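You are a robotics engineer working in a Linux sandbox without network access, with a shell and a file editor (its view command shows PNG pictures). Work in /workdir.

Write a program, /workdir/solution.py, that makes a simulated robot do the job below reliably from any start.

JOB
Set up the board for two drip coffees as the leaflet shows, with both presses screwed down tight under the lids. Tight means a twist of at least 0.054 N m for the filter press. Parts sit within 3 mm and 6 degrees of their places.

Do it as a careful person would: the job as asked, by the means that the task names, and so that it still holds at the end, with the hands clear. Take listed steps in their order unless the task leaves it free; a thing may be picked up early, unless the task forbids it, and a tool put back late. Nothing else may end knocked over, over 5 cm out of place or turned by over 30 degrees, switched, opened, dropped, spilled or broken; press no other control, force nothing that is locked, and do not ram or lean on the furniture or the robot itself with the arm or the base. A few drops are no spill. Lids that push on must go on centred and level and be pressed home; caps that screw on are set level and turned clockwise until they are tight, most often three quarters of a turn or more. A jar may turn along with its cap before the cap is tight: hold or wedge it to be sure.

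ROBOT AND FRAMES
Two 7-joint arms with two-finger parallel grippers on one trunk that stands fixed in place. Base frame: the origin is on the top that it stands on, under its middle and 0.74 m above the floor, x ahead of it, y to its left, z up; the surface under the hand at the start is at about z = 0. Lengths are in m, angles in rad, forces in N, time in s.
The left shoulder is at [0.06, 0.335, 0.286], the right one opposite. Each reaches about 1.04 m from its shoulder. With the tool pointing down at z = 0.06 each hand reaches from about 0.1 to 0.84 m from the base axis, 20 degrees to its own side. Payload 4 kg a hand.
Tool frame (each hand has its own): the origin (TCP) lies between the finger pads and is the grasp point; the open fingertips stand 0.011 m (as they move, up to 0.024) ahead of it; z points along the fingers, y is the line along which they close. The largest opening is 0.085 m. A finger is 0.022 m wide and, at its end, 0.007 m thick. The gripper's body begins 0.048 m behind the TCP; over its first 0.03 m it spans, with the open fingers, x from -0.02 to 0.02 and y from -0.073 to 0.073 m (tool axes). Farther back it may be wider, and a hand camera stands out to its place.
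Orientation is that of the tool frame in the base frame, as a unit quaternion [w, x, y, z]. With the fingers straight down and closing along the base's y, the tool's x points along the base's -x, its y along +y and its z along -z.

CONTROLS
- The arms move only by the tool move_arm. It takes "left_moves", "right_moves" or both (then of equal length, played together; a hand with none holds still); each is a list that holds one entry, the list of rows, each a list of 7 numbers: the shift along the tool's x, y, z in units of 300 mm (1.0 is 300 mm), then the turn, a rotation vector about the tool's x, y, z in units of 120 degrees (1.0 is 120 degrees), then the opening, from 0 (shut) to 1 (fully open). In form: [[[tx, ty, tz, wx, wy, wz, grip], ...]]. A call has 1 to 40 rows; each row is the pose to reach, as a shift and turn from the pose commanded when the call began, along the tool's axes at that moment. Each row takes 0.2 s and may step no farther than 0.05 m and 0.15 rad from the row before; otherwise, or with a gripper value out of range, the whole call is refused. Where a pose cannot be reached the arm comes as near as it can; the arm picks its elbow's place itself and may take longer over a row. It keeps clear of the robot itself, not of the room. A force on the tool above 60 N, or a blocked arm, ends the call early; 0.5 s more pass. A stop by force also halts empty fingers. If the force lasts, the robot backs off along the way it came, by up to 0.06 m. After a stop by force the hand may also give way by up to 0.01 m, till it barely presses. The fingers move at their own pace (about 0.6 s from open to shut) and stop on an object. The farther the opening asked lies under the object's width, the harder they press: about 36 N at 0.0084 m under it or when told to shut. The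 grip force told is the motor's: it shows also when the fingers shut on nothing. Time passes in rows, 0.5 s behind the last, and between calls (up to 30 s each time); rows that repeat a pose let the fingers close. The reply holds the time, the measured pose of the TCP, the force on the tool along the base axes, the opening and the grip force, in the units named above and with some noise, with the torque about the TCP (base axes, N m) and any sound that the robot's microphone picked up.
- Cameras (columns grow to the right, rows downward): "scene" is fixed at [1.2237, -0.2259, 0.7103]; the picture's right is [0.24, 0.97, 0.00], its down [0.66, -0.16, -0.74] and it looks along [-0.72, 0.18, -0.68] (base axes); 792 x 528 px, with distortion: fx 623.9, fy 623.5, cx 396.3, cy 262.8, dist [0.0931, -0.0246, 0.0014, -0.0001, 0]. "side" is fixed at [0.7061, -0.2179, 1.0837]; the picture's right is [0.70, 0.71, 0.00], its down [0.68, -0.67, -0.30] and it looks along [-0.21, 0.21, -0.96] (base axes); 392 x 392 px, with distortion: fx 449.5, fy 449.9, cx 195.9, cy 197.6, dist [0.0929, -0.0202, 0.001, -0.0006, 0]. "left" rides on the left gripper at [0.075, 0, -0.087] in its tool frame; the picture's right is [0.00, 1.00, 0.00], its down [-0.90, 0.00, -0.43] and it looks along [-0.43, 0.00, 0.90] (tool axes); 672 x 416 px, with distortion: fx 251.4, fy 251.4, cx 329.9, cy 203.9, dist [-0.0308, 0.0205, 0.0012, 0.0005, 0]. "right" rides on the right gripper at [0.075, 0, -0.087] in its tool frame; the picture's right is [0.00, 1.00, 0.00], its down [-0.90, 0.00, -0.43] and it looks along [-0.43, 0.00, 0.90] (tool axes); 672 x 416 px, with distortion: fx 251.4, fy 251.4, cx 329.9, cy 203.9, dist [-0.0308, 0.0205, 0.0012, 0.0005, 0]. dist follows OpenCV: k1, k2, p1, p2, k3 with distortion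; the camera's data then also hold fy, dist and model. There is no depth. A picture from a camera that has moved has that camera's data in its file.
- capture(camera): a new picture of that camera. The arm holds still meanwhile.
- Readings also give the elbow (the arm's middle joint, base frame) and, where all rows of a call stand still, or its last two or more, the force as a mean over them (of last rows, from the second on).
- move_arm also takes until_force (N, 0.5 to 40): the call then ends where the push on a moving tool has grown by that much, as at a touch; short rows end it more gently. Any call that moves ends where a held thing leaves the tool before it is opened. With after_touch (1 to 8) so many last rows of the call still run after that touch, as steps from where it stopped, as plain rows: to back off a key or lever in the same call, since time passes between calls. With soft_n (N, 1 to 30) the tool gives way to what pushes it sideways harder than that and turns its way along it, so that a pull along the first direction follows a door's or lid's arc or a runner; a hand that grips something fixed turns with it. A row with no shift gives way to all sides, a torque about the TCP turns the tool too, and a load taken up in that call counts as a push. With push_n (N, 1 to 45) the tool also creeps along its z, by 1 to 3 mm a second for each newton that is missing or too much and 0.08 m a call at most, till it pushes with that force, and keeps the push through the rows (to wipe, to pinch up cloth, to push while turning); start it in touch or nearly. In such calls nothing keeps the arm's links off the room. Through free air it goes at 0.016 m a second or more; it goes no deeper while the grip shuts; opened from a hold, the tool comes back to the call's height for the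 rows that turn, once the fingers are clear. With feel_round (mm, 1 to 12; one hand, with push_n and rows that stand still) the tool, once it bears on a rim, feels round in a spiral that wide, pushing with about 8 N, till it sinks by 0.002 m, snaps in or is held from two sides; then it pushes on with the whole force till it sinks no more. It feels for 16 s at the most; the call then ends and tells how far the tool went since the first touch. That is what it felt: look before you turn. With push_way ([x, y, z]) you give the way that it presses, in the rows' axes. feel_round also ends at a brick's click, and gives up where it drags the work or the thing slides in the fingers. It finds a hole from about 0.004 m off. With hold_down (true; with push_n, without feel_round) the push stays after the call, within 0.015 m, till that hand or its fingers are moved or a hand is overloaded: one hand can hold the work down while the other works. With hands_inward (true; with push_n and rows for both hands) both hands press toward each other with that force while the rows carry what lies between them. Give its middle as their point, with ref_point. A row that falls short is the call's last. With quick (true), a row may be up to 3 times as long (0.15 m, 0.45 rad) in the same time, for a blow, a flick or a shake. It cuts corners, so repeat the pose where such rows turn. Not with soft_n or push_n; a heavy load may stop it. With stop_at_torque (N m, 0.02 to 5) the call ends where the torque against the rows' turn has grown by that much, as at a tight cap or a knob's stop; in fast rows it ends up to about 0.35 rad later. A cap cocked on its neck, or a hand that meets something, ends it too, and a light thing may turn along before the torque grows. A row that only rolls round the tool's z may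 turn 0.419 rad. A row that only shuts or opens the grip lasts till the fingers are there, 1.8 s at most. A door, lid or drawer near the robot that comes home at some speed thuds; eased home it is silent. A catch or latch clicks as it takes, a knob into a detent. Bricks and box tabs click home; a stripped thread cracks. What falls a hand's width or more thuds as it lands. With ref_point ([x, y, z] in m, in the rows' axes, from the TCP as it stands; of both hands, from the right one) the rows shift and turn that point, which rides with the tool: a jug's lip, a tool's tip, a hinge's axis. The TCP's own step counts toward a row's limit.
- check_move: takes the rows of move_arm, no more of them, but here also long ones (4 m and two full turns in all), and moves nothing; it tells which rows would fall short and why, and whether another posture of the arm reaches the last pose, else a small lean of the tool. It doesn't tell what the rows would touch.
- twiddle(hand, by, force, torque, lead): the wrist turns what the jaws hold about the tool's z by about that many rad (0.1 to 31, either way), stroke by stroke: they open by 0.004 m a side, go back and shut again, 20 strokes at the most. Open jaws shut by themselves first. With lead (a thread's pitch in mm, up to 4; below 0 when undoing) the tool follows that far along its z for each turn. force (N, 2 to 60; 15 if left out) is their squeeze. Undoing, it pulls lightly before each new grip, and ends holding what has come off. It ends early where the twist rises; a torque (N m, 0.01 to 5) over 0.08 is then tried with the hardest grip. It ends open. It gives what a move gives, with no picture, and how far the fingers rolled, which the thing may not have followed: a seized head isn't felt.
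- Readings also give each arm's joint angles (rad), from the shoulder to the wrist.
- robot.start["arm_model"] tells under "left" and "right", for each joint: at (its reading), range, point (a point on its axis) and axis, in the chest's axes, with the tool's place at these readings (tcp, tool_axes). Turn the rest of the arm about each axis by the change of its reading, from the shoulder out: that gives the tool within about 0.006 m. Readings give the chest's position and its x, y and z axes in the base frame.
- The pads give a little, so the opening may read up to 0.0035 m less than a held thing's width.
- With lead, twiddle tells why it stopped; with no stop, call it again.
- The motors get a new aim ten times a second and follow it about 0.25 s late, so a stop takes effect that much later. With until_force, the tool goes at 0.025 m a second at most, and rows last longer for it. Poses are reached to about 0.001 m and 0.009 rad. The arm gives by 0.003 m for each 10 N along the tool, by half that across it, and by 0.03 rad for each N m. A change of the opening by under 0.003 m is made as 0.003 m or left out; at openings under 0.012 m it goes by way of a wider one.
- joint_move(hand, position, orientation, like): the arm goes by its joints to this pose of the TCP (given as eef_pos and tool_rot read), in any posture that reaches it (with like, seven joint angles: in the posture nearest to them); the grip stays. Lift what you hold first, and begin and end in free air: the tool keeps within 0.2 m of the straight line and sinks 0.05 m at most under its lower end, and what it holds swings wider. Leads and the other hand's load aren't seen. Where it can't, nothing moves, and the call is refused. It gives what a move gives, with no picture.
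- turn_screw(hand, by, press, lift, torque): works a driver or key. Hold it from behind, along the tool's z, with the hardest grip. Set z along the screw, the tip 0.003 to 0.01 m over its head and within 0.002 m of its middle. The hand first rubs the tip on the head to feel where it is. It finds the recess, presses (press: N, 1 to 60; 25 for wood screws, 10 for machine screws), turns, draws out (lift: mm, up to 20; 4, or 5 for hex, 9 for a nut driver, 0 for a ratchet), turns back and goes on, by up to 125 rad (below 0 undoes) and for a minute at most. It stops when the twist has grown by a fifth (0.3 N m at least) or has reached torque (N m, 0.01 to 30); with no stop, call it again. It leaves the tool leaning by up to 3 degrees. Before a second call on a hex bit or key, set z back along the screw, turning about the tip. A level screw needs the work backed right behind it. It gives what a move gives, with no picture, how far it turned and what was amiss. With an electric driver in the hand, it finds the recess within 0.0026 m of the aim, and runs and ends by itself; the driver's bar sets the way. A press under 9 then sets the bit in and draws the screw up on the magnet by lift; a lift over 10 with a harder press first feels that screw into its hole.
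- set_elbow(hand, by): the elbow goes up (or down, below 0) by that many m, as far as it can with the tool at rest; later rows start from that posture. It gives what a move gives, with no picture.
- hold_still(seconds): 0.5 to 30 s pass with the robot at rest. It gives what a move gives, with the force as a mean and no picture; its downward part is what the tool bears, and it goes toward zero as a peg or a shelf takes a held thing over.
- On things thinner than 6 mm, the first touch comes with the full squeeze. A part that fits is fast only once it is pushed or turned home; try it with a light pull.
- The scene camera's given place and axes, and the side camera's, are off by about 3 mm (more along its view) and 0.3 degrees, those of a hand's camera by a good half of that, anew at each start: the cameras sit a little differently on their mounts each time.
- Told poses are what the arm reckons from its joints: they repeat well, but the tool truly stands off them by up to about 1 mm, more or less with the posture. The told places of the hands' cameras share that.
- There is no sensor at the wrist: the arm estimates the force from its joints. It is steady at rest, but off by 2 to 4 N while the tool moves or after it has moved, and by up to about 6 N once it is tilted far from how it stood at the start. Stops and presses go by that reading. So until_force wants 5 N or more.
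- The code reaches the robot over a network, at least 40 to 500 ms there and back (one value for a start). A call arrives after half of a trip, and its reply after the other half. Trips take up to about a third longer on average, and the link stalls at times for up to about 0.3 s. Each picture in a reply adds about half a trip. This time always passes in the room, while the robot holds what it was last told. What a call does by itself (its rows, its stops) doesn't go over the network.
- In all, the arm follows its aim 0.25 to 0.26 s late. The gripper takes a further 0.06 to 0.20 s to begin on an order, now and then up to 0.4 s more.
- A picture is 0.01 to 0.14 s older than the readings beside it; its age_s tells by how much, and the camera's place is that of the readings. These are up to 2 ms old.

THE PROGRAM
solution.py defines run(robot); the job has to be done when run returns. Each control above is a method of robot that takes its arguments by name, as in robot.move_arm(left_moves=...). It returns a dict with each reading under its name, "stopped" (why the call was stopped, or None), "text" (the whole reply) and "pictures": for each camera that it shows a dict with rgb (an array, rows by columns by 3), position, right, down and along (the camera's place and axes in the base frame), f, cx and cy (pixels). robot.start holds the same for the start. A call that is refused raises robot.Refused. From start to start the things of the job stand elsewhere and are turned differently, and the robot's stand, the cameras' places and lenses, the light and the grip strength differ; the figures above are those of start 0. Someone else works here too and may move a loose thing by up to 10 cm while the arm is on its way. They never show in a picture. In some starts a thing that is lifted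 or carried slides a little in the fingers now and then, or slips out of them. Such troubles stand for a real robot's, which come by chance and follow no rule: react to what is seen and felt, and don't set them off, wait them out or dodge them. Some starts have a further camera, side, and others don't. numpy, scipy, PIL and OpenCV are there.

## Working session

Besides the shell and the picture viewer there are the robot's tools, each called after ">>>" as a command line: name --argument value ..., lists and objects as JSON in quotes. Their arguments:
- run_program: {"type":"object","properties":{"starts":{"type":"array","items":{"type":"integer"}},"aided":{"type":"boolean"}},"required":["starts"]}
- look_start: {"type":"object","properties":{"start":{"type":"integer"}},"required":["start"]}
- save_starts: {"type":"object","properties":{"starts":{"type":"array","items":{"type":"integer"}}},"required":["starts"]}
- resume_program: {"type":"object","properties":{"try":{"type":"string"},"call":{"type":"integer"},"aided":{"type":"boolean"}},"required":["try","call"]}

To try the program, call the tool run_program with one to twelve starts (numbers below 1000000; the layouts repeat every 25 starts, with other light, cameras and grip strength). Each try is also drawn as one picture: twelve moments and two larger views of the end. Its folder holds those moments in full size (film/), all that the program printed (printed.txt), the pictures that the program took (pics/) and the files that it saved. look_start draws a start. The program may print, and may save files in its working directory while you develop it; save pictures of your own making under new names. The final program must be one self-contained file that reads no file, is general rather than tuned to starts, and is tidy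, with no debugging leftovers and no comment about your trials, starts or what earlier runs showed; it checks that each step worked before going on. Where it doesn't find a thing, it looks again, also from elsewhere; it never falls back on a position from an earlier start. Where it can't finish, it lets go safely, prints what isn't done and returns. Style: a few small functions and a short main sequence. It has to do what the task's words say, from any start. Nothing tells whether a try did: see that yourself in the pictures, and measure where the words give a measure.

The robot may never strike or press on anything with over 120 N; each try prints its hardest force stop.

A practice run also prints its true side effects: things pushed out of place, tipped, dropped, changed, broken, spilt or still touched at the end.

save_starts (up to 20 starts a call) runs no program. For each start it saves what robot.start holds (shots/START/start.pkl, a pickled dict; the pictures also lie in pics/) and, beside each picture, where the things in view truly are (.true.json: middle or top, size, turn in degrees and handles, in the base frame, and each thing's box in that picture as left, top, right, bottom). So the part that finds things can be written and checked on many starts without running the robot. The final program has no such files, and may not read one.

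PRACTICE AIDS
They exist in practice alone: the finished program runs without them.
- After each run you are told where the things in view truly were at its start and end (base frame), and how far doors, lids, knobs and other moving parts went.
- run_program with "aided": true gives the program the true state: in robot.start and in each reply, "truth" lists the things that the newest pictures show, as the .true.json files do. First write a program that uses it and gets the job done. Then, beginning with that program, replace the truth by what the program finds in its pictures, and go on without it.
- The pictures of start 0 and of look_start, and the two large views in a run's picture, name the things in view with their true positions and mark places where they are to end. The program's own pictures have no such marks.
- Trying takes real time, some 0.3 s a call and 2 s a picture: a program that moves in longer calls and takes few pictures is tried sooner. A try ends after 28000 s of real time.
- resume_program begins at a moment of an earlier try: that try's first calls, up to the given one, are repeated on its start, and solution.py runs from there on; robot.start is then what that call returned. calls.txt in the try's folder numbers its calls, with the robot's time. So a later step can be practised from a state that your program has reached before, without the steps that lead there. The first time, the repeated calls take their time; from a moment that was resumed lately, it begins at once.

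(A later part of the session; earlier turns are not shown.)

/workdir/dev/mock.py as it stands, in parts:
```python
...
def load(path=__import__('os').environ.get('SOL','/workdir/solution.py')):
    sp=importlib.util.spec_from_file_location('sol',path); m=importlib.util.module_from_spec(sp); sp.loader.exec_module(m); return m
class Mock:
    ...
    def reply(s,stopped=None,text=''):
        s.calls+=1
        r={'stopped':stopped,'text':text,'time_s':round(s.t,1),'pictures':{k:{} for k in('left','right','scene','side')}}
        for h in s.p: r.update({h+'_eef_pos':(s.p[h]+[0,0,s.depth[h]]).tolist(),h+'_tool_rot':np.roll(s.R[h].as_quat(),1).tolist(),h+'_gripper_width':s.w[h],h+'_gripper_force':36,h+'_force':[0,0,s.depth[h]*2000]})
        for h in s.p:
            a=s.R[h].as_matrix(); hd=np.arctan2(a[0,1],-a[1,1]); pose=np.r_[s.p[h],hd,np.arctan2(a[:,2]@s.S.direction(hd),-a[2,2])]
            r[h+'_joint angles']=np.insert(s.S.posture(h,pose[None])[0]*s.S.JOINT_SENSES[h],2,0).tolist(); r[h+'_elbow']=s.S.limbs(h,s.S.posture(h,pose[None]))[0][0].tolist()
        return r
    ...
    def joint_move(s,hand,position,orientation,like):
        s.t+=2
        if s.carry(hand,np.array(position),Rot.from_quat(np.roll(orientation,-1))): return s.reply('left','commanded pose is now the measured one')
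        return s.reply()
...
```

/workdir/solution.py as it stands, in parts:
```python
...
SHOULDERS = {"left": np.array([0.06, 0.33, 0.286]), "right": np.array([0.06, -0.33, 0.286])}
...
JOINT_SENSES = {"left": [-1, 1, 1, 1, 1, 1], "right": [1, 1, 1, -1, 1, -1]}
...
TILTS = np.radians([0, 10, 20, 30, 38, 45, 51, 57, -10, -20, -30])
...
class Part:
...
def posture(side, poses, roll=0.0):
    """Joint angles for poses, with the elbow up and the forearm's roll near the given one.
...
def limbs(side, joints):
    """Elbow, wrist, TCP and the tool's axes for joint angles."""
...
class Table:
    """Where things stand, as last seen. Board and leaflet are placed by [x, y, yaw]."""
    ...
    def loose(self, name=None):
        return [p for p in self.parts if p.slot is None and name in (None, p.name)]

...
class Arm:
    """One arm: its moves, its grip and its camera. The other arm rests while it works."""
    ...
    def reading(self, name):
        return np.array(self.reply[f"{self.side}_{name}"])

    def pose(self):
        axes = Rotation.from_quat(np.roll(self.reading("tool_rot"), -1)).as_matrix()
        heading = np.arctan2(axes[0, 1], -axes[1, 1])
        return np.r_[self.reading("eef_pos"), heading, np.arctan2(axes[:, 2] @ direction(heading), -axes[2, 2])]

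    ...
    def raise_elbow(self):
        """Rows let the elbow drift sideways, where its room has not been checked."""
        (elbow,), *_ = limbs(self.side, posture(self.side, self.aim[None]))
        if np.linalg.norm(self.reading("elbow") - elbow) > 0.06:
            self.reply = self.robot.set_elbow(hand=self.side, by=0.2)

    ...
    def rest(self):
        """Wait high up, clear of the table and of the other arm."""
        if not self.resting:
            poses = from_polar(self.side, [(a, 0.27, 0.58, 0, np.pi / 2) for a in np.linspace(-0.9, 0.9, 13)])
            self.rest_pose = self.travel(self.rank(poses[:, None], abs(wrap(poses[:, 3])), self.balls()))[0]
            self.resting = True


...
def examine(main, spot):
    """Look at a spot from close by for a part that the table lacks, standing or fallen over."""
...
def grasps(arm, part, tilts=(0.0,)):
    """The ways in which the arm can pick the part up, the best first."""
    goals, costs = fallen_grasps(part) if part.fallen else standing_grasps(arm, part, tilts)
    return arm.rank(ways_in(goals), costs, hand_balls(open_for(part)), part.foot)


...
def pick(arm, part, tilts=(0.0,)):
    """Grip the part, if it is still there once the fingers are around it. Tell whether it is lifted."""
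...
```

```bash
cd /workdir/runs/040_start105; tail -70 calls.txt | tr '\n' ';'; echo; ls pics | tail -24; python3 - <<'EOF'
import json,glob,numpy as np
for f in sorted(glob.glob('pics/*.json'))[-130:]:
    j=json.load(open(f)); 
    if 'right' in f or 'left' in f: print(f[5:-5],np.round(j['position'],2),np.round(j['along'],2),end=' | ')
print(j)
EOF
```

```text
955 1715.9 s check_move;956 1716.2 s capture;957 1722.3 s move_arm;958 1726.3 s joint_move;959 1730.3 s joint_move;960 1734.3 s joint_move;961 1737.0 s move_arm;962 1737.3 s check_move;963 1739.0 s move_arm;964 1743.0 s move_arm;965 1745.0 s move_arm;966 1746.3 s set_elbow;967 1749.5 s joint_move;968 1753.2 s joint_move;969 1754.2 s move_arm;970 1754.6 s check_move;971 1756.4 s move_arm;972 1756.8 s capture;973 1758.0 s move_arm;974 1763.4 s joint_move;975 1764.5 s move_arm;976 1764.8 s check_move;977 1765.1 s capture;978 1767.1 s move_arm;979 1772.6 s joint_move;980 1773.6 s move_arm;981 1774.0 s check_move;982 1774.3 s capture;983 1779.0 s move_arm;984 1784.0 s joint_move;985 1785.4 s move_arm;986 1789.8 s joint_move;987 1791.0 s move_arm;988 1791.3 s check_move;989 1793.0 s move_arm;990 1802.3 s move_arm;991 1804.1 s move_arm;992 1805.7 s move_arm;993 1806.1 s check_move;994 1807.7 s move_arm;995 1808.1 s capture;996 1809.3 s move_arm;997 1814.6 s joint_move;998 1815.6 s move_arm;999 1815.9 s check_move;1000 1816.2 s capture;1001 1817.5 s move_arm;1002 1823.2 s joint_move;1003 1824.4 s move_arm;1004 1824.7 s check_move;1005 1825.0 s capture;1006 1829.1 s move_arm;1007 1831.6 s joint_move;1008 1834.4 s joint_move;1009 1835.9 s move_arm;1010 1836.2 s check_move;1011 1837.3 s move_arm;1012 1838.3 s move_arm;1013 1842.1 s move_arm;1014 1844.5 s move_arm;1015 1846.5 s move_arm;1016 1848.0 s move_arm;1017 1851.2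 s joint_move;1018 1854.9 s joint_move;1019 1860.4 s set_elbow;1020 1866.1 s set_elbow;1021 1871.6 s set_elbow;1022 1876.9 s set_elbow;1023 1882.5 s set_elbow;1024 1887.8 s set_elbow;
959_scene.json
959_scene.png
960_side.json
960_side.png
967_right.json
967_right.png
971_right.json
971_right.png
974_right.json
974_right.png
978_right.json
978_right.png
985_left.json
985_left.png
988_left.json
988_left.png
991_left.json
991_left.png
995_left.json
995_left.png
996_scene.json
996_scene.png
997_side.json
997_side.png
349_right [ 0.43 -0.03  0.25] [-0.34 -0.27 -0.9 ] | 377_right [ 0.45 -0.18  0.26] [ 0.   -0.01 -1.  ] | 382_right [ 0.45 -0.18  0.26] [ 0.  0. -1.] | 388_right [ 0.46 -0.18  0.26] [-0.  0. -1.] | 426_right [0.3  0.18 0.24] [-0.18 -0.39 -0.9 ] | 429_right [0.3  0.18 0.15] [-0.18 -0.39 -0.9 ] | 436_right [ 0.6  -0.04  0.24] [-0.38 -0.21 -0.9 ] | 447_right [ 0.6  -0.04  0.25] [-0.38 -0.21 -0.9 ] | 451_right [ 0.65 -0.01  0.26] [-0.38 -0.21 -0.9 ] | 455_right [ 0.64 -0.    0.17] [-0.38 -0.21 -0.9 ] | 464_right [-0.01  0.    0.44] [-0.01  0.   -1.  ] | 467_right [0.29 0.01 0.44] [ 0.    0.01 -1.  ] | 470_right [0.59 0.02 0.44] [ 0.01  0.   -1.  ] | 473_right [0.83 0.   0.43] [ 0.14  0.06 -0.99] | 482_left [-0.01  0.    0.44] [-0.   -0.01 -1.  ] | 485_left [0.29 0.01 0.44] [ 0. -0. -1.] | 488_left [0.59 0.02 0.44] [ 0.01 -0.   -1.  ] | 491_left [0.83 0.05 0.43] [ 0.14 -0.05 -0.99] | 499_right [0.12 0.01 0.44] [-0.    0.01 -1.  ] | 502_right [0.42 0.01 0.44] [-0.    0.01 -1.  ] | 506_right [0.72 0.02 0.44] [-0.    0.01 -1.  ] | 509_right [ 0.87 -0.08  0.4 ] [ 0.35  0.27 -0.9 ] | 517_left [ 0.17 -0.04  0.43] [-0.11  0.1  -0.99] | 520_left [0.42 0.02 0.44] [ 0. -0. -1.] | 524_left [0.72 0.03 0.44] [ 0. -0. -1.] | 527_left [ 0.83 -0.02  0.4 ] [ 0.42  0.13 -0.9 ] | 536_right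 [ 0.03 -0.08  0.4 ] [-0.4   0.18 -0.9 ] | 540_right [0.15 0.01 0.44] [ 0.  0. -1.] | 543_right [0.45 0.02 0.44] [ 0.01 -0.   -1.  ] | 548_right [0.75 0.03 0.44] [ 0.  0. -1.] | 555_left [0.03 0.08 0.39] [-0.4  -0.18 -0.9 ] | 558_left [ 0.14 -0.05  0.43] [ 0.05  0.14 -0.99] | 561_left [0.46 0.02 0.44] [-0.   -0.01 -1.  ] | 565_left [0.75 0.03 0.44] [-0. -0. -1.] | 575_right [ 0.94 -0.16  0.25] [ 0.3  -0.04 -0.95] | 580_right [ 0.94 -0.19  0.25] [ 0.3   0.05 -0.95] | 585_right [ 0.95 -0.21  0.25] [ 0.27  0.14 -0.95] | 590_right [ 0.91 -0.08  0.25] [ 0.15 -0.   -0.99] | 596_right [ 0.91 -0.09  0.26] [ 0.15  0.04 -0.99] | 601_right [ 0.92 -0.1   0.26] [ 0.13  0.08 -0.99] | 606_right [ 0.93 -0.24  0.26] [ 0.15 -0.03 -0.99] | 611_right [ 0.92 -0.25  0.26] [ 0.15  0.02 -0.99] | 616_right [ 0.93 -0.26  0.26] [ 0.15  0.06 -0.99] | 624_left [0.7  0.2  0.26] [-0.07  0.13 -0.99] | 630_left [0.68 0.23 0.26] [ 0.    0.01 -1.  ] | 633_left [0.68 0.23 0.26] [ 0.  0. -1.] | 639_left [0.96 0.11 0.23] [ 0.43 -0.1  -0.9 ] | 642_left [0.96 0.11 0.23] [ 0.43 -0.1  -0.9 ] | 645_left [0.96 0.11 0.23] [ 0.43 -0.1  -0.9 ] | 651_left [0.56 0.03 0.26] [ 0.   -0.01 -1.  ] | 656_left [0.56 0.03 0.26] [ 0.01  0.   -1.  ] | 661_left [0.56 0.03 0.26] [ 0.01  0.   -1.  ] | 668_left [-0.06 -0.15  0.26] [-0.15 -0.05 -0.99] | 671_left [-0.06 -0.15  0.26] [-0.15 -0.05 -0.99] | 674_left [-0.06 -0.15  0.26] [-0.15 -0.05 -0.99] | 683_right [ 0.95 -0.11  0.25] [ 0.29  0.07 -0.95] | 686_right [ 0.95 -0.11  0.25] [ 0.29  0.07 -0.95] | 689_right [ 0.95 -0.11  0.25] [ 0.29  0.07 -0.95] | 698_left [0.9  0.31 0.26] [ 0. -0. -1.] | 701_left [0.9  0.31 0.26] [ 0.01 -0.   -1.  ] | 707_left [0.9  0.31 0.26] [ 0.  0. -1.] | 716_right [ 0.81 -0.11  0.26] [ 0.01 -0.   -1.  ] | 721_right [ 0.81 -0.11  0.26] [ 0. -0. -1.] | 726_right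 [ 0.82 -0.11  0.26] [-0.  0. -1.] | 735_left [ 0.38 -0.08  0.28] [-0.   -0.01 -1.  ] | 741_left [ 0.38 -0.08  0.28] [ 0.  0. -1.] | 746_left [ 0.37 -0.08  0.28] [ 0.01  0.   -1.  ] | 752_left [ 0.38 -0.    0.28] [-0. -0. -1.] | 757_left [ 0.38 -0.    0.28] [ 0.  0. -1.] | 762_left [ 0.38 -0.    0.28] [ 0. -0. -1.] | 768_left [ 0.46 -0.08  0.28] [-0. -0. -1.] | 774_left [ 0.46 -0.08  0.28] [ 0.  0. -1.] | 779_left [ 0.46 -0.08  0.28] [ 0. -0. -1.] | 785_left [ 0.46 -0.    0.28] [ 0. -0. -1.] | 790_left [ 0.46 -0.    0.28] [ 0.01 -0.   -1.  ] | 795_left [ 0.46 -0.    0.28] [ 0.    0.01 -1.  ] | 804_right [ 0.55 -0.08  0.28] [ 0. -0. -1.] | 810_right [ 0.55 -0.09  0.28] [ 0.  0. -1.] | 815_right [ 0.55 -0.09  0.28] [ 0.  0. -1.] | 821_right [ 0.65 -0.02  0.26] [-0.38 -0.2  -0.9 ] | 824_right [ 0.66 -0.02  0.17] [-0.38 -0.2  -0.9 ] | 829_right [ 0.6  -0.04  0.24] [-0.38 -0.2  -0.9 ] | 850_right [0.01 0.   0.44] [-0.  0. -1.] | 854_right [0.31 0.01 0.44] [ 0.    0.01 -1.  ] | 857_right [0.61 0.02 0.44] [ 0.  0. -1.] | 860_right [ 0.79 -0.02  0.42] [ 0.28  0.12 -0.95] | 866_left [0.01 0.01 0.44] [-0.   -0.01 -1.  ] | 869_left [0.31 0.01 0.44] [ 0.  0. -1.] | 872_left [0.61 0.02 0.44] [ 0.01 -0.   -1.  ] | 875_left [0.85 0.05 0.43] [ 0.14 -0.06 -0.99] | 886_right [0.25 0.18 0.24] [-0.15 -0.4  -0.9 ] | 889_right [0.25 0.18 0.15] [-0.15 -0.4  -0.9 ] | 897_right [-0.01  0.01  0.44] [-0.  0. -1.] | 900_right [0.28 0.01 0.44] [ 0.01  0.   -1.  ] | 903_right [0.58 0.02 0.44] [ 0.01  0.   -1.  ] | 906_right [0.82 0.   0.43] [ 0.14  0.06 -0.99] | 913_left [-0.01  0.01  0.44] [-0. -0. -1.] | 916_left [ 0.32 -0.04  0.43] [-0.09  0.12 -0.99] | 919_left [0.58 0.02 0.44] [ 0.01 -0.   -1.  ] | 923_left [0.82 0.05 0.43] [ 0.15 -0.05 -0.99] | 931_right [0.12 0.01 0.44] [-0.01  0.01 -1.  ] | 934_right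 [0.42 0.02 0.44] [-0.  0. -1.] | 938_right [0.72 0.02 0.44] [ 0.  0. -1.] | 941_right [ 0.87 -0.08  0.4 ] [ 0.35  0.27 -0.9 ] | 948_left [ 0.16 -0.04  0.43] [-0.1   0.1  -0.99] | 951_left [0.42 0.02 0.44] [ 0.01 -0.   -1.  ] | 955_left [0.72 0.03 0.44] [ 0.01 -0.   -1.  ] | 958_left [ 0.83 -0.02  0.39] [ 0.42  0.13 -0.9 ] | 967_right [-0.   -0.06  0.42] [-0.27  0.14 -0.95] | 971_right [0.18 0.01 0.44] [ 0.  0. -1.] | 974_right [0.48 0.02 0.44] [-0. -0. -1.] | 978_right [0.78 0.03 0.44] [ 0. -0. -1.] | 985_left [-0.    0.06  0.42] [-0.27 -0.14 -0.95] | 988_left [0.19 0.01 0.44] [-0. -0. -1.] | 991_left [0.48 0.02 0.44] [ 0.   -0.01 -1.  ] | 995_left [0.78 0.03 0.44] [-0. -0. -1.] | {'position': [0.7507, -0.3082, 1.1965], 'right': [0.738, 0.6749, 0.0], 'down': [0.6544, -0.7156, -0.2443], 'along': [-0.1649, 0.1803, -0.9697], 'f': 382.7, 'cx': 195.9, 'cy': 197.6, 'fy': 383.1, 'dist': [0.0929, -0.0202, 0.001, -0.0006, 0], 'model': 'radial', 'age_s': 0.04}
```

```bash
cd /workdir/runs/040_start105; ls pics/*.png | tail -22 | tr '\n' ' '; python3 - <<'EOF'
import cv2,glob,numpy as np
fs=sorted(glob.glob('pics/*.png'),key=lambda f:int(f[5:].split('_')[0]))
print([f[5:-4] for f in fs[-16:]])
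sel=['429_right','436_right','447_right','455_right','824_right','829_right','886_right','889_right']+[f[5:-4] for f in fs[-7:]]
ims=[]
for n in sel:
    im=cv2.resize(cv2.imread(f'pics/{n}.png'),(504,312)); cv2.putText(im,n,(5,20),0,0.7,(0,255,255),2); ims.append(im)
cv2.imwrite('/workdir/v/a.png',np.vstack([np.hstack(ims[i:i+3]) for i in range(0,15,3)]))
EOF
ls film
```

```text
pics/924_scene.png pics/925_side.png pics/931_right.png pics/934_right.png pics/938_right.png pics/941_right.png pics/948_left.png pics/951_left.png pics/955_left.png pics/958_left.png pics/959_scene.png pics/960_side.png pics/967_right.png pics/971_right.png pics/974_right.png pics/978_right.png pics/985_left.png pics/988_left.png pics/991_left.png pics/995_left.png pics/996_scene.png pics/997_side.png ['978_right', '985_left', '988_left', '991_left', '995_left', '996_scene', '997_side', '1005_right', '1010_right', '1015_right', '1031_right', '1036_right', '1042_right', '1056_right', '1061_right', '1066_right']
00_0s.png
01_54s.png
02_132s.png
03_206s.png
04_310s.png
05_590s.png
06_733s.png
07_939s.png
08_1156s.png
09_1425s.png
10_1773s.png
11_1892s.png
```

View /workdir/v/a.png

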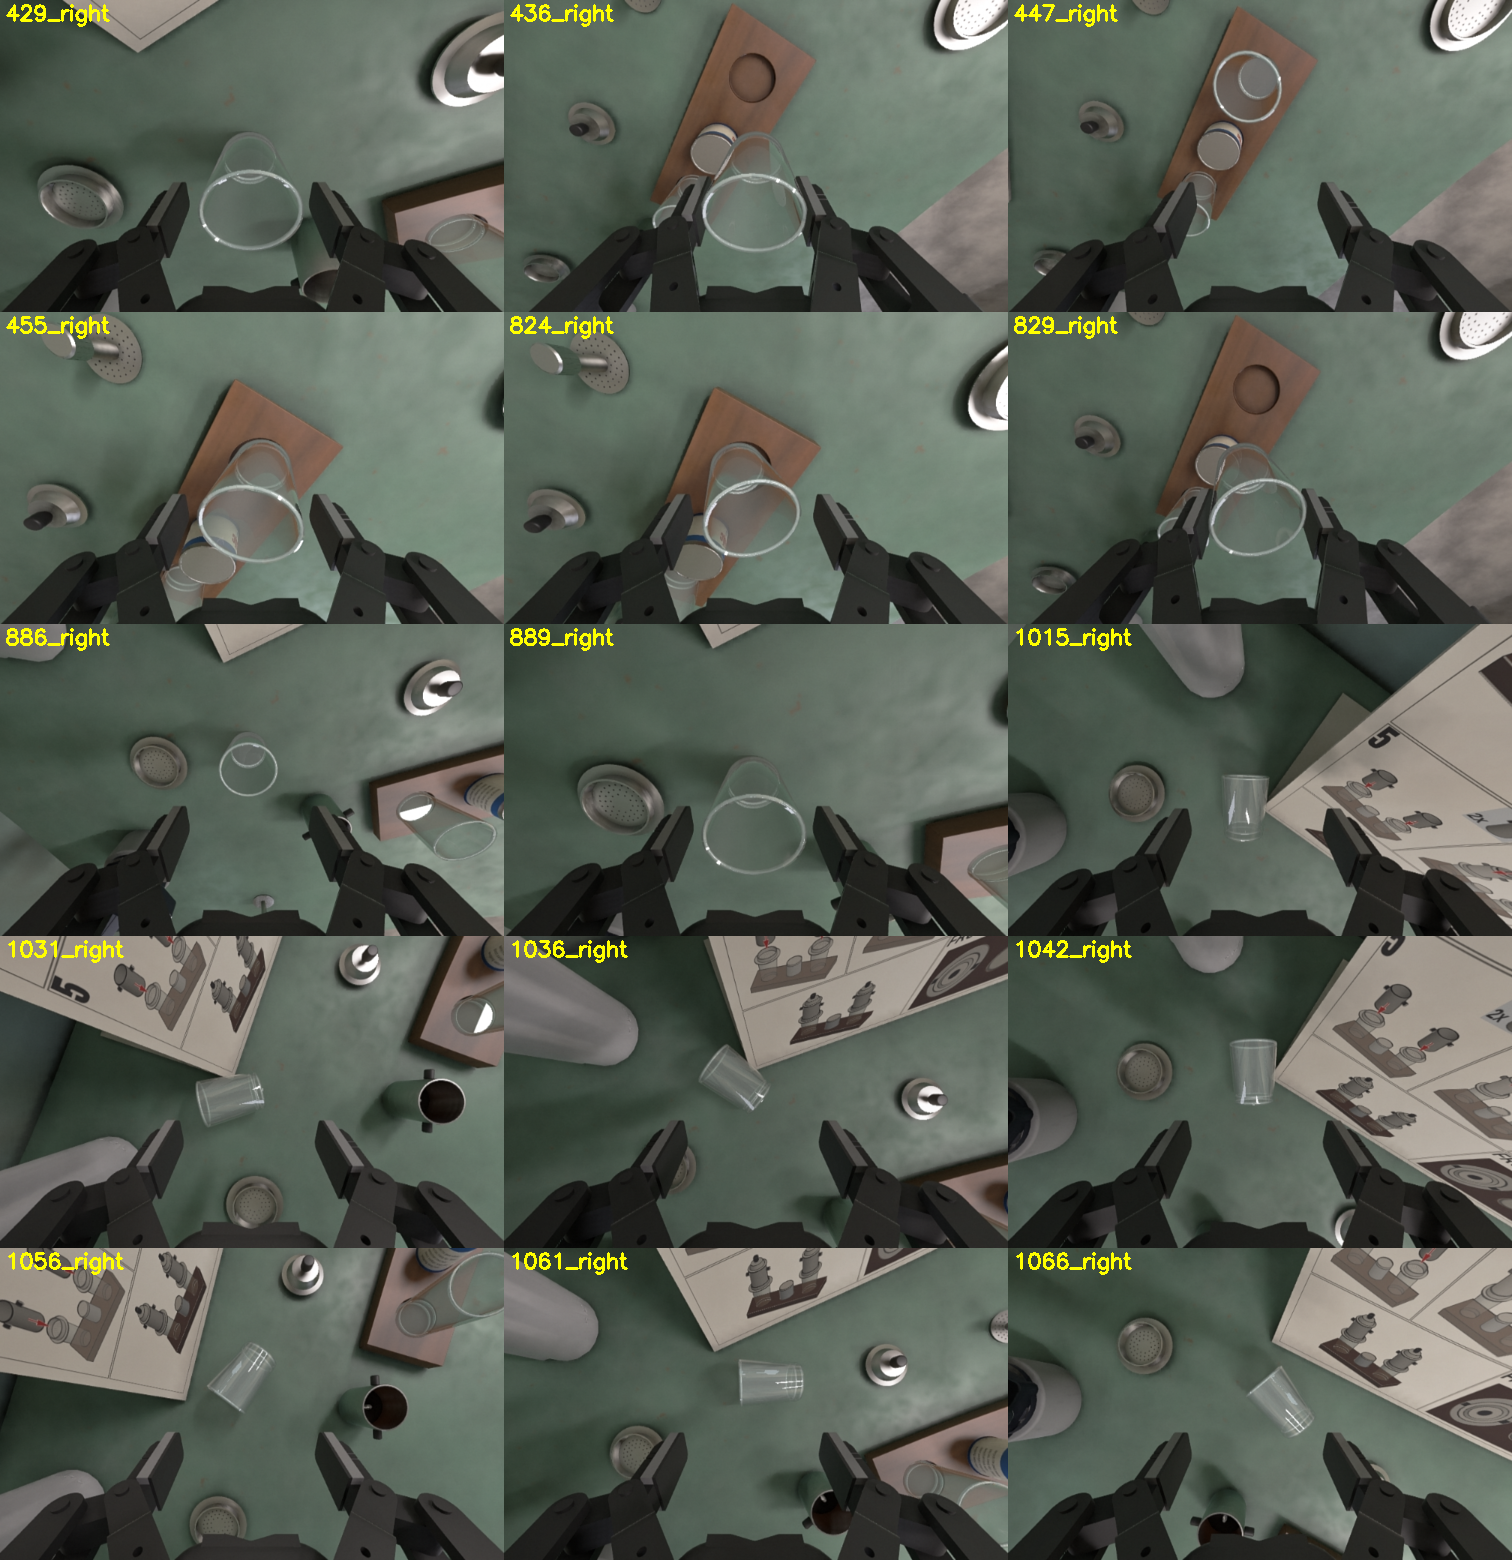

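```bash
cd /workdir; cat > dev/x_r2.py <<'EOF'

_r0=run
def run(robot):
    np.set_printoptions(precision=3,suppress=True,linewidth=200)
    r=robot.start; print(r['text'][:1800])
    table=Table(np.array([0.441,0.318,np.radians(2)]),np.array([0.503,-0.044,np.radians(-1)]),[np.zeros(3),np.array([1.0,0,0]),np.array([0.1,0,0])])
    L,R=Arm(robot,'left',table),Arm(robot,'right',table); L.other,R.other=R,L
    L.resting=True; L.rest_pose=L.pose(); R.opening=0
    print('pose',R.aim,'joints',R.reading('joint angles'),'model',np.insert(posture('right',R.aim[None])[0]*JOINT_SENSES['right'],2,0))
    print('elbow',R.reading('elbow'),limbs('right',posture('right',R.aim[None]))[0])
    osw=R.swing
    def swing(j):
        try: osw(j); print('  swung',j,R.reading('joint angles'))
        except robot.Refused as e: print('  REFUSED',j,str(e)[:400]); raise
    R.swing=swing
    R.raise_elbow=lambda:None
    try: R.rest()
    except Trouble as e: print(e)
EOF
cat final_v1.py dev/x_r2.py > solution.py
```

```text
(no output)
```

>>> resume_program --try "runs/040_start105" --call 1018

```text
start 105: the program ran to its end; ended at 1873 s after 4 calls; force stops 0; side effects: none; picture: runs/041_start105/film.png
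truly, at the start (base frame, m): coffee serving board middle [0.503, -0.044, 0.01], turned -1.0 degrees; coffee glass middle [0.3, -0.197, 0.036], turned -158.0 degrees; drip plate middle [0.106, 0.137, 0.009], turned -143.0 degrees; filter chamber middle [0.291, -0.01, 0.028], turned -162.0 degrees; filter lid middle [0.442, 0.11, 0.017], turned -10.0 degrees; coffee glass middle [0.738, 0.104, 0.036], turned -157.0 degrees; drip plate middle [0.753, -0.209, 0.009], turned 87.0 degrees; filter chamber middle [0.983, -0.137, 0.028], turned -148.0 degrees; filter lid middle [0.887, 0.092, 0.017], turned -66.0 degrees; condensed milk tin middle [0.393, -0.21, 0.023], turned 10.0 degrees; filter press middle [0.141, -0.2, 0.023], turned -59.0 degrees; filter press middle [0.611, 0.093, 0.023], turned -30.0 degrees; drip coffee leaflet middle [0.441, 0.318, 0.133], turned 2.0 degrees
truly, at the end (base frame, m): coffee serving board middle [0.503, -0.044, 0.01], turned -1.0 degrees; coffee glass middle [0.149, 0.042, 0.026], turned -83.0 degrees; drip plate middle [0.078, 0.143, 0.009], turned -144.0 degrees; filter chamber middle [0.291, -0.01, 0.028], turned -162.0 degrees; filter lid middle [0.442, 0.11, 0.017], turned -10.0 degrees; coffee glass middle [0.417, -0.043, 0.048], turned -173.0 degrees; drip plate middle [0.753, -0.209, 0.009], turned 87.0 degrees; filter chamber middle [0.983, -0.137, 0.028], turned -148.0 degrees; filter lid middle [0.887, 0.092, 0.017], turned -66.0 degrees; condensed milk tin middle [0.502, -0.043, 0.035], turned 22.0 degrees; filter press middle [0.141, -0.2, 0.023], turned -59.0 degrees; filter press middle [0.611, 0.093, 0.023], turned -30.0 degrees
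time_s: 1860.9
left_eef_pos: [0.6397, 0.3295, 0.8658]
left_tool_rot: [0.001, 0.707, -0.001, 0.707]
left_force: [0.1, 0.2, 0.0]
left_ft_torque: [0.35, -0.21, 0.1]
left_gripper_width: 0.0848
left_gripper_force: 0.1
left_joint angles: [0.051, -0.003, 0.054, 1.04, -0.007, 0.534, 0.009]
left_elbow: [0.0591, 0.335, 0.7069]
right_eef_pos: [0.6161, -0.1007, 0.2381]
right_tool_rot: [0.12, 0.692, 0.607, 0.371]
right_force: [-0.7, 0.8, 1.2]
right_ft_torque: [-0.12, 0.04, 0.0]
right_gripper_width: 0.0
right_gripper_force: 18.0
right_joint angles: [0.405, 0.382, 0.035, 1.976, 1.101, -0.038, -0.052]
right_elbow: [0.2072, -0.2732, 0.6759]
chest position: [0.0001, -0.0, 0.2857]
chest axes: [[1.0, 0.0, 0.0], [0.0, 1.0, 0.0], [0.0, 0.0, 1.0]]
pose [ 0.616 -0.101  0.238  1.269  0.592] joints [ 0.405  0.382  0.035  1.976  1.101 -0.038 -0.052] model [ 0.127  0.577  0.     1.469 -0.676  0.945  1.507]
elbow [ 0.207 -0.273  0.676] [[ 0.288 -0.301  0.639]]
  swung [ 0.085  0.384  1.327 -1.643 -0.453  1.09 ] [ 0.101  0.384  0.03   1.328  1.628 -0.468 -1.086]
  swung [ 0.042  0.191  1.184 -0.822  0.039  0.545] [-0.04   0.192 -0.099  1.185  0.962  0.042 -0.663]
  swung [-0.    -0.002  1.042 -0.     0.531  0.   ] [-0.086  0.    -0.082  1.038 -0.005  0.532  0.007]
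```

```bash
cd /workdir; cp final_v1.py solution.py; for d in runs/040_start1*; do echo -n "$d $(wc -l < $d/calls.txt) "; done; echo; python3 - <<'EOF'
import glob
for run in ('040_start105','040_start110','040_start100'):
    C=[l.split() for l in open(f'/workdir/runs/{run}/calls.txt')]
    caps=[int(c[0]) for c in C if c[3]=='capture']
    P=sorted(int(f.split('/')[-1].split('_')[0]) for f in glob.glob(f'/workdir/runs/{run}/pics/*.png'))
    P=[p for p in P if p>0]
    print(run,len(caps),len(P)); last=None
    for c,p in zip(caps,P):
        if p-c!=last: print((c,p-c),end=' '); last=p-c
    print()
EOF
```

```text
runs/040_start100 1133 runs/040_start101 930 runs/040_start102 910 runs/040_start103 931 runs/040_start104 964 runs/040_start105 1024 runs/040_start106 993 runs/040_start107 1023 runs/040_start108 964 runs/040_start109 899 runs/040_start110 872 runs/040_start111 887 
040_start105 205 205
(11, 4) (16, 5) (25, 7) (29, 8) (32, 9) (41, 12) (44, 13) (51, 14) (60, 17) (63, 18) (70, 19) (81, 21) (91, 22) (102, 24) (108, 25) (120, 27) (129, 28) (136, 29) (145, 30) (153, 31) (163, 32) (173, 33) (189, 34) (200, 35) (210, 36) (232, 37) (246, 38) (263, 39) (287, 40) (290, 41) (334, 43) (344, 44) (380, 46) (408, 47) (434, 48) (468, 49) (498, 50) (545, 51) (578, 52) (615, 53) (653, 54) (686, 55) (718, 56) (753, 57) (796, 58) (864, 59) (982, 60) (995, 61) 
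040_start110 101 101
(10, 3) (15, 4) (24, 5) (28, 6) (35, 7) (40, 9) (47, 10) (50, 11) (58, 13) (64, 14) (78, 16) (81, 17) (88, 18) (99, 19) (105, 20) (115, 21) (126, 22) (132, 23) (142, 24) (153, 25) (162, 26) (169, 27) (180, 28) (189, 29) (214, 31) (224, 32) (235, 33) (250, 34) (269, 35) (295, 37) (305, 38) (324, 39) (342, 40) (370, 41) (385, 42) (400, 43) (427, 44) (455, 45) (469, 46) (496, 47) (534, 48) (567, 49) (593, 50) (621, 51) (663, 52) (691, 53) (734, 54) (774, 55) (821, 56) (869, 57) 
040_start100 154 154
(11, 3) (16, 4) (25, 5) (32, 6) (41, 8) (47, 9) (58, 11) (61, 12) (68, 13) (79, 15) (82, 16) (90, 17) (101, 18) (107, 19) (117, 20) (128, 21) (137, 22) (164, 25) (167, 26) (185, 27) (195, 28) (218, 30) (227, 31) (238, 32) (273, 34) (282, 35) (299, 36) (319, 37) (346, 38) (364, 39) (386, 40) (414, 41) (432, 42) (465, 43) (491, 44) (532, 45) (561, 46) (595, 47) (623, 48) (664, 49) (706, 50) (733, 51) (798, 52) (833, 53) (881, 54) (923, 55) (979, 56) (1043, 57) (1110, 58) 
```

```bash
cd /workdir; cat > dev/x_r2.py <<'EOF'

_r0=run
def run(robot):
    np.set_printoptions(precision=3,suppress=True,linewidth=200)
    r=robot.start
    table=Table(np.array([0.441,0.318,np.radians(2)]),np.array([0.503,-0.044,np.radians(-1)]),[np.zeros(3),np.array([1.0,0,0]),np.array([0.1,0,0]),*SHOULDERS.values()])
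    for n,x,y in [('plate',0.078,0.143),('chamber',0.291,-0.01),('lid',0.442,0.11),('plate',0.753,-0.209),('chamber',0.983,-0.137),('lid',0.887,0.092),('press',0.141,-0.2),('press',0.611,0.093)]: table.parts.append(Part(n,np.array([x,y,0])))
    table.parts+=[Part('tin',np.array([0.502,-0.043,0.012]),slot=0),Part('glass',np.array([0.417,-0.043,0.012]),slot=-1)]
    L,R=Arm(robot,'left',table),Arm(robot,'right',table); L.other,R.other=R,L
    L.resting=True; L.rest_pose=L.pose(); R.opening=0
    for A in (L,R):
        def wrapsw(A,osw):
            def swing(j):
                try: osw(j); print('  swung',A.side,j,A.reading('joint angles'))
                except robot.Refused as e: print('  REFUSED',j,str(e)[:400]); raise
            return swing
        A.swing=wrapsw(A,A.swing)
    R.rest()
    examine(R,np.array([0.149,0.042,0])); g=table.loose('glass')[0]; print(g)
    print(grasps(R,g)[:1])
    print('pick',pick(R,g,TILTS))
    R.rest()
    for like,pos,rot in [([0.405,0.382,0.035,1.976,1.101,-0.038,-0.052],[0.6161,-0.1007,0.2381],[0.12,0.692,0.607,0.371])]:
        try: R.swing(np.array([0.1,0.3,1.7,-0.7,0.5,0.]))
        except robot.Refused: pass
        R.reply=robot.joint_move(hand='right',position=pos,orientation=rot,like=like); R.aim=R.pose(); R.resting=False
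    print(R.reply['text'][:1500])
    R.raise_elbow()
    print(R.reply['text'][:1500])
    try: R.rest()
    except Trouble as e: print(e)
EOF
cat final_v1.py dev/x_r2.py > solution.py
```

```text
(no output)
```

>>> resume_program --try "runs/040_start105" --call 1018

```text
start 105: the program ran to its end; ended at 1951 s after 51 calls; force stops 0; side effects: ph glass0 is still touched; picture: runs/042_start105/film.png
truly, at the start (base frame, m): coffee serving board middle [0.503, -0.044, 0.01], turned -1.0 degrees; coffee glass middle [0.3, -0.197, 0.036], turned -158.0 degrees; drip plate middle [0.106, 0.137, 0.009], turned -143.0 degrees; filter chamber middle [0.291, -0.01, 0.028], turned -162.0 degrees; filter lid middle [0.442, 0.11, 0.017], turned -10.0 degrees; coffee glass middle [0.738, 0.104, 0.036], turned -157.0 degrees; drip plate middle [0.753, -0.209, 0.009], turned 87.0 degrees; filter chamber middle [0.983, -0.137, 0.028], turned -148.0 degrees; filter lid middle [0.887, 0.092, 0.017], turned -66.0 degrees; condensed milk tin middle [0.393, -0.21, 0.023], turned 10.0 degrees; filter press middle [0.141, -0.2, 0.023], turned -59.0 degrees; filter press middle [0.611, 0.093, 0.023], turned -30.0 degrees; drip coffee leaflet middle [0.441, 0.318, 0.133], turned 2.0 degrees
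truly, at the end (base frame, m): coffee serving board middle [0.503, -0.044, 0.01], turned -1.0 degrees; coffee glass middle [0.625, -0.095, 0.23], turned -23.0 degrees; drip plate middle [0.078, 0.143, 0.009], turned -144.0 degrees; filter chamber middle [0.291, -0.01, 0.028], turned -162.0 degrees; filter lid middle [0.442, 0.11, 0.017], turned -10.0 degrees; coffee glass middle [0.417, -0.043, 0.048], turned -173.0 degrees; drip plate middle [0.753, -0.209, 0.009], turned 87.0 degrees; filter chamber middle [0.983, -0.137, 0.028], turned -148.0 degrees; filter lid middle [0.887, 0.092, 0.017], turned -66.0 degrees; condensed milk tin middle [0.502, -0.043, 0.035], turned 22.0 degrees; filter press middle [0.141, -0.2, 0.023], turned -59.0 degrees; filter press middle [0.611, 0.093, 0.023], turned -30.0 degrees
1, 0.04]
left_gripper_width: 0.0848
left_gripper_force: 0.1
left_joint angles: [0.051, -0.003, 0.054, 1.042, -0.007, 0.534, 0.009]
left_elbow: [0.0591, 0.335, 0.7069]
right_eef_pos: [0.6154, -0.1005, 0.2382]
right_tool_rot: [0.119, 0.692, 0.609, 0.37]
right_force: [0.2, -1.2, 0.2]
right_ft_torque: [0.16, 0.16, 0.12]
right_gripper_width: 0.0538
right_gripper_force: 21.6
right_joint angles: [0.365, 0.382, -0.017, 1.97, 1.007, -0.017, 0.051]
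right_elbow: [0.2088, -0.279, 0.6759]
chest position: [0.0001, -0.0, 0.2857]
chest axes: [[1.0, 0.0, 0.0], [0.0, 1.0, 0.0], [0.0, 0.0, 1.0]]
time_s: 1945.3
left_eef_pos: [0.6397, 0.3296, 0.8658]
left_tool_rot: [0.0, 0.707, 0.0, 0.707]
left_force: [0.1, 0.6, 1.0]
left_ft_torque: [0.33, 0.01, 0.01]
left_gripper_width: 0.0848
left_gripper_force: 0.2
left_joint angles: [0.051, -0.003, 0.054, 1.042, -0.007, 0.534, 0.009]
left_elbow: [0.0591, 0.335, 0.7069]
right_eef_pos: [0.6158, -0.1009, 0.2386]
right_tool_rot: [0.119, 0.692, 0.608, 0.37]
right_force: [0.6, -1.4, 0.3]
right_ft_torque: [0.15, 0.18, 0.14]
right_gripper_width: 0.0538
right_gripper_force: 21.1
right_joint angles: [0.365, 0.382, -0.017, 1.97, 1.007, -0.017, 0.051]
right_elbow: [0.2088, -0.279, 0.6759]
right hand out of reach, approached as far as the arm can: row 1
chest position: [0.0001, -0.0, 0.2857]
chest axes: [[1.0, 0.0, 0.0], [0.0, 1.0, 0.0], [0.0, 0.0, 1.0]]
  REFUSED [ 0.086  0.384  1.325 -1.648 -0.456  1.091] it found no way there; nothing moved
  REFUSED [ 0.036  0.384  1.325 -1.648 -0.456  1.091] it found no way there; nothing moved
  REFUSED [ 0.136  0.384  1.325 -1.648 -0.456  1.091] it found no way there; nothing moved
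  REFUSED [-0.014  0.384  1.325 -1.648 -0.456  1.091] it found no way there; nothing moved
  REFUSED [ 0.186  0.384  1.325 -1.648 -0.456  1.091] it found no way there; nothing moved
  REFUSED [ 0.236  0.384  1.325 -1.648 -0.456  1.091] it found no way there; nothing moved
  REFUSED [-0.064  0.384  1.325 -1.648 -0.456  1.091] it found no way there; nothing moved
  REFUSED [-0.114  0.384  1.325 -1.648 -0.456  1.091] it found no way there; nothing moved
  REFUSED [ 0.286  0.384  1.325 -1.648 -0.456  1.091] it found no way there; nothing moved
  REFUSED [-0.164  0.384  1.325 -1.648 -0.456  1.091] it found no way there; nothing moved
  REFUSED [ 0.336  0.384  1.325 -1.648 -0.456  1.091] it found no way there; nothing moved
  REFUSED [-0.214  0.384  1.325 -1.648 -0.456  1.091] it found no way there; nothing moved
the right arm finds no way
```

```bash
cd /workdir; python3 - <<'EOF'
s=open('dev/x_r2.py').read()
s=s[:s.index("    print(R.reply['text'][:1500])")]
s=s.replace("print('  swung',A.side,j,A.reading('joint angles'))","None").replace("print('  REFUSED',j,str(e)[:400]); ","").replace("    print(grasps(R,g)[:1])\n","")
s+='''
    def back():
        try: R.reply=robot.joint_move(hand='right',position=pos,orientation=rot,like=like); R.aim=R.pose(); return True
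        except robot.Refused: return False
    q0=np.delete(R.reading('joint angles'),2)*JOINT_SENSES['right']; print('q0',q0,'load',R.load_tilt,R.load.yaw)
    def axes(q): return limbs('right',q[None])[3][0]
    tg=np.array([0.086,0.384,1.325,-1.648,-0.456,1.091])
    T=[q0+(tg-q0)*f for f in (1,0.5,0.2)]+[q0+np.eye(6)[i]*d for i,d in [(0,-0.4),(1,-0.3),(2,-0.6),(3,0.6),(3,-0.6),(4,0.5),(4,-0.5),(5,0.6),(5,-0.6),(5,1.1)]]+[np.array([0,0,1.04,0,0.53,0])]
    for q in T:
        try: R.swing(q); ok=True
        except robot.Refused: ok=False
        print(q-q0,'OK' if ok else 'REFUSED','z of axes',axes(q0)[2],axes(q)[2],'tcp',limbs('right',q[None])[2][0],R.reading('gripper_width'))
        if ok and not back(): print('no way back'); break
'''
open('dev/x_r3.py','w').write(s)
EOF
cat final_v1.py dev/x_r3.py > solution.py
```

```text
(no output)
```

>>> resume_program --try "runs/040_start105" --call 1018

```text
start 105: the program ran to its end; ended at 2008 s after 63 calls; force stops 0; side effects: ph glass0 is still touched; picture: runs/043_start105/film.png
truly, at the start (base frame, m): coffee serving board middle [0.503, -0.044, 0.01], turned -1.0 degrees; coffee glass middle [0.3, -0.197, 0.036], turned -158.0 degrees; drip plate middle [0.106, 0.137, 0.009], turned -143.0 degrees; filter chamber middle [0.291, -0.01, 0.028], turned -162.0 degrees; filter lid middle [0.442, 0.11, 0.017], turned -10.0 degrees; coffee glass middle [0.738, 0.104, 0.036], turned -157.0 degrees; drip plate middle [0.753, -0.209, 0.009], turned 87.0 degrees; filter chamber middle [0.983, -0.137, 0.028], turned -148.0 degrees; filter lid middle [0.887, 0.092, 0.017], turned -66.0 degrees; condensed milk tin middle [0.393, -0.21, 0.023], turned 10.0 degrees; filter press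 middle [0.141, -0.2, 0.023], turned -59.0 degrees; filter press middle [0.611, 0.093, 0.023], turned -30.0 degrees; drip coffee leaflet middle [0.441, 0.318, 0.133], turned 2.0 degrees
truly, at the end (base frame, m): coffee serving board middle [0.503, -0.044, 0.01], turned -1.0 degrees; coffee glass middle [0.625, -0.1, 0.228], turned -22.0 degrees; drip plate middle [0.078, 0.143, 0.009], turned -144.0 degrees; filter chamber middle [0.291, -0.01, 0.028], turned -162.0 degrees; filter lid middle [0.442, 0.11, 0.017], turned -10.0 degrees; coffee glass middle [0.417, -0.043, 0.048], turned -173.0 degrees; drip plate middle [0.753, -0.209, 0.009], turned 87.0 degrees; filter chamber middle [0.983, -0.137, 0.028], turned -148.0 degrees; filter lid middle [0.887, 0.092, 0.017], turned -66.0 degrees; condensed milk tin middle [0.502, -0.043, 0.035], turned 22.0 degrees; filter press middle [0.141, -0.2, 0.023], turned -59.0 degrees; filter press middle [0.611, 0.093, 0.023], turned -30.0 degrees
Part(name='glass', foot=array([0.146, 0.042, 0.   ]), yaw=np.float64(0.1448053877991494), fallen=True, slot=None, turned=0.0, strained=0.0)
pick True
q0 [ 0.38   0.384  1.976 -1.031 -0.035 -0.019] load -0.028746599444612442 0.0
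[-0.294  0.    -0.651 -0.617 -0.421  1.11 ] REFUSED z of axes [ 0.375  0.611 -0.697] [ 0.872  0.463 -0.157] tcp [ 0.788 -0.131  0.584] 0.0544
[-0.147  0.    -0.325 -0.308 -0.211  0.555] OK z of axes [ 0.375  0.611 -0.697] [ 0.709  0.591 -0.384] tcp [ 0.739 -0.094  0.417] 0.0544
[-0.059  0.    -0.13  -0.123 -0.084  0.222] OK z of axes [ 0.375  0.611 -0.697] [ 0.528  0.63  -0.57 ] tcp [ 0.674 -0.09   0.307] 0.0541
[-0.4  0.   0.   0.   0.   0. ] OK z of axes [ 0.375  0.611 -0.697] [ 0.375  0.611 -0.697] tcp [ 0.661 -0.333  0.237] 0.0541
[ 0.  -0.3  0.   0.   0.   0. ] OK z of axes [ 0.375  0.611 -0.697] [ 0.455  0.766 -0.454] tcp [ 0.603 -0.103  0.417] 0.0541
[ 0.   0.  -0.6  0.   0.   0. ] OK z of axes [ 0.375  0.611 -0.697] [ 0.495  0.852 -0.17 ] tcp [ 0.773 -0.035  0.564] 0.0531
[0.  0.  0.  0.6 0.  0. ] OK z of axes [ 0.375  0.611 -0.697] [ 0.659  0.307 -0.687] tcp [ 0.619 -0.102  0.24 ] 0.0531
[ 0.   0.   0.  -0.6  0.   0. ] OK z of axes [ 0.375  0.611 -0.697] [-0.031  0.703 -0.711] tcp [ 0.61  -0.099  0.233] 0.0531
[0.  0.  0.  0.  0.5 0. ] OK z of axes [ 0.375  0.611 -0.697] [-0.006  0.604 -0.797] tcp [ 0.59  -0.246  0.206] 0.0531
[ 0.   0.   0.   0.  -0.5  0. ] OK z of axes [ 0.375  0.611 -0.697] [ 0.662  0.617 -0.426] tcp [0.589 0.027 0.321] 0.0531
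[0.  0.  0.  0.  0.  0.6] OK z of axes [ 0.375  0.611 -0.697] [ 0.655  0.293 -0.697] tcp [ 0.615 -0.098  0.237] 0.0531
[ 0.   0.   0.   0.   0.  -0.6] OK z of axes [ 0.375  0.611 -0.697] [-0.036  0.716 -0.697] tcp [ 0.615 -0.098  0.237] 0.0531
[0.  0.  0.  0.  0.  1.1] OK z of axes [ 0.375  0.611 -0.697] [ 0.715 -0.057 -0.697] tcp [ 0.615 -0.098  0.237] 0.0531
[-0.38  -0.384 -0.936  1.031  0.565  0.019] REFUSED z of axes [ 0.375  0.611 -0.697] [ 1.    -0.     0.001] tcp [ 0.641 -0.33   0.866] 0.0531
```

```bash
cd /workdir; cp final_v1.py solution.py; grep -n -E "swung|REFUSED|pick" runs/042_start105/printed.txt | head -40; tail -12 runs/042_start105/calls.txt; grep -l REFUSED runs/*/full.txt | head; grep -h REFUSED runs/0[23]*/full.txt | sort | uniq -c
```

```text
1:  swung right [ 0.085  0.384  1.327 -1.643 -0.453  1.09 ] [ 0.098  0.382  0.023  1.325  1.639 -0.459 -1.094]
2:  swung right [ 0.042  0.191  1.184 -0.822  0.039  0.545] [ 0.017  0.19  -0.028  1.187  0.909  0.037 -0.627]
3:  swung right [-0.    -0.002  1.042 -0.     0.531  0.   ] [-0.157  0.002 -0.152  1.038 -0.009  0.527  0.007]
4:  swung right [ 0.566  0.049  1.462 -0.252  0.536  0.531] [ 0.504  0.051 -0.063  1.459  0.253  0.538 -0.527]
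5:  swung right [ 1.133  0.101  1.883 -0.504  0.542  1.061] [ 1.054  0.105 -0.084  1.878  0.524  0.55  -1.077]
6:  swung right [ 1.699  0.153  2.303 -0.757  0.547  1.592] [ 1.637  0.154 -0.066  2.3    0.773  0.553 -1.609]
7:  swung right [ 1.336  0.055  2.422 -0.     0.214  0.   ] [ 1.208  0.058 -0.122  2.417  0.002  0.216  0.007]
8:  swung right [ 0.902  0.241  2.178  0.684  0.733 -1.854] [ 0.862  0.244 -0.044  2.175 -0.668  0.731  1.836]
15:  swung right [1.315 0.336 1.9   0.033 0.917 1.149] [ 1.326  0.337  0.017  1.897 -0.038  0.922 -1.136]
16:pick True
17:  swung right [0.661 0.166 1.472 0.017 0.724 0.578] [ 0.677  0.168  0.026  1.468 -0.031  0.73  -0.567]
18:  swung right [-0.    -0.002  1.042 -0.     0.531  0.   ] [ 0.171 -0.007  0.169  1.049  0.005  0.529 -0.01 ]
19:  swung right [ 0.1  0.3  1.7 -0.7  0.5  0. ] [0.119 0.298 0.024 1.696 0.681 0.501 0.016]
59:  REFUSED [ 0.086  0.384  1.325 -1.648 -0.456  1.091] it found no way there; nothing moved
60:  REFUSED [ 0.036  0.384  1.325 -1.648 -0.456  1.091] it found no way there; nothing moved
61:  REFUSED [ 0.136  0.384  1.325 -1.648 -0.456  1.091] it found no way there; nothing moved
62:  REFUSED [-0.014  0.384  1.325 -1.648 -0.456  1.091] it found no way there; nothing moved
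63:  REFUSED [ 0.186  0.384  1.325 -1.648 -0.456  1.091] it found no way there; nothing moved
64:  REFUSED [ 0.236  0.384  1.325 -1.648 -0.456  1.091] it found no way there; nothing moved
65:  REFUSED [-0.064  0.384  1.325 -1.648 -0.456  1.091] it found no way there; nothing moved
66:  REFUSED [-0.114  0.384  1.325 -1.648 -0.456  1.091] it found no way there; nothing moved
67:  REFUSED [ 0.286  0.384  1.325 -1.648 -0.456  1.091] it found no way there; nothing moved
68:  REFUSED [-0.164  0.384  1.325 -1.648 -0.456  1.091] it found no way there; nothing moved
69:  REFUSED [ 0.336  0.384  1.325 -1.648 -0.456  1.091] it found no way there; nothing moved
70:  REFUSED [-0.214  0.384  1.325 -1.648 -0.456  1.091] it found no way there; nothing moved
1046 1921.9 s move_arm
1047 1925.7 s move_arm
1048 1927.6 s move_arm
1049 1929.4 s move_arm
1050 1930.7 s move_arm
1051 1933.8 s joint_move
1052 1937.4 s joint_move
1053 1937.7 s check_move
1054 1941.5 s joint_move
1055 1944.2 s joint_move
1056 1945.3 s set_elbow
1057 1946.5 s set_elbow
runs/026_start12/full.txt
runs/028_start27/full.txt
runs/028_start32/full.txt
runs/028_start43/full.txt
runs/031_start68/full.txt
runs/033_start74/full.txt
runs/037_start74/full.txt
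    304 REFUSED it found no way there; nothing moved
```

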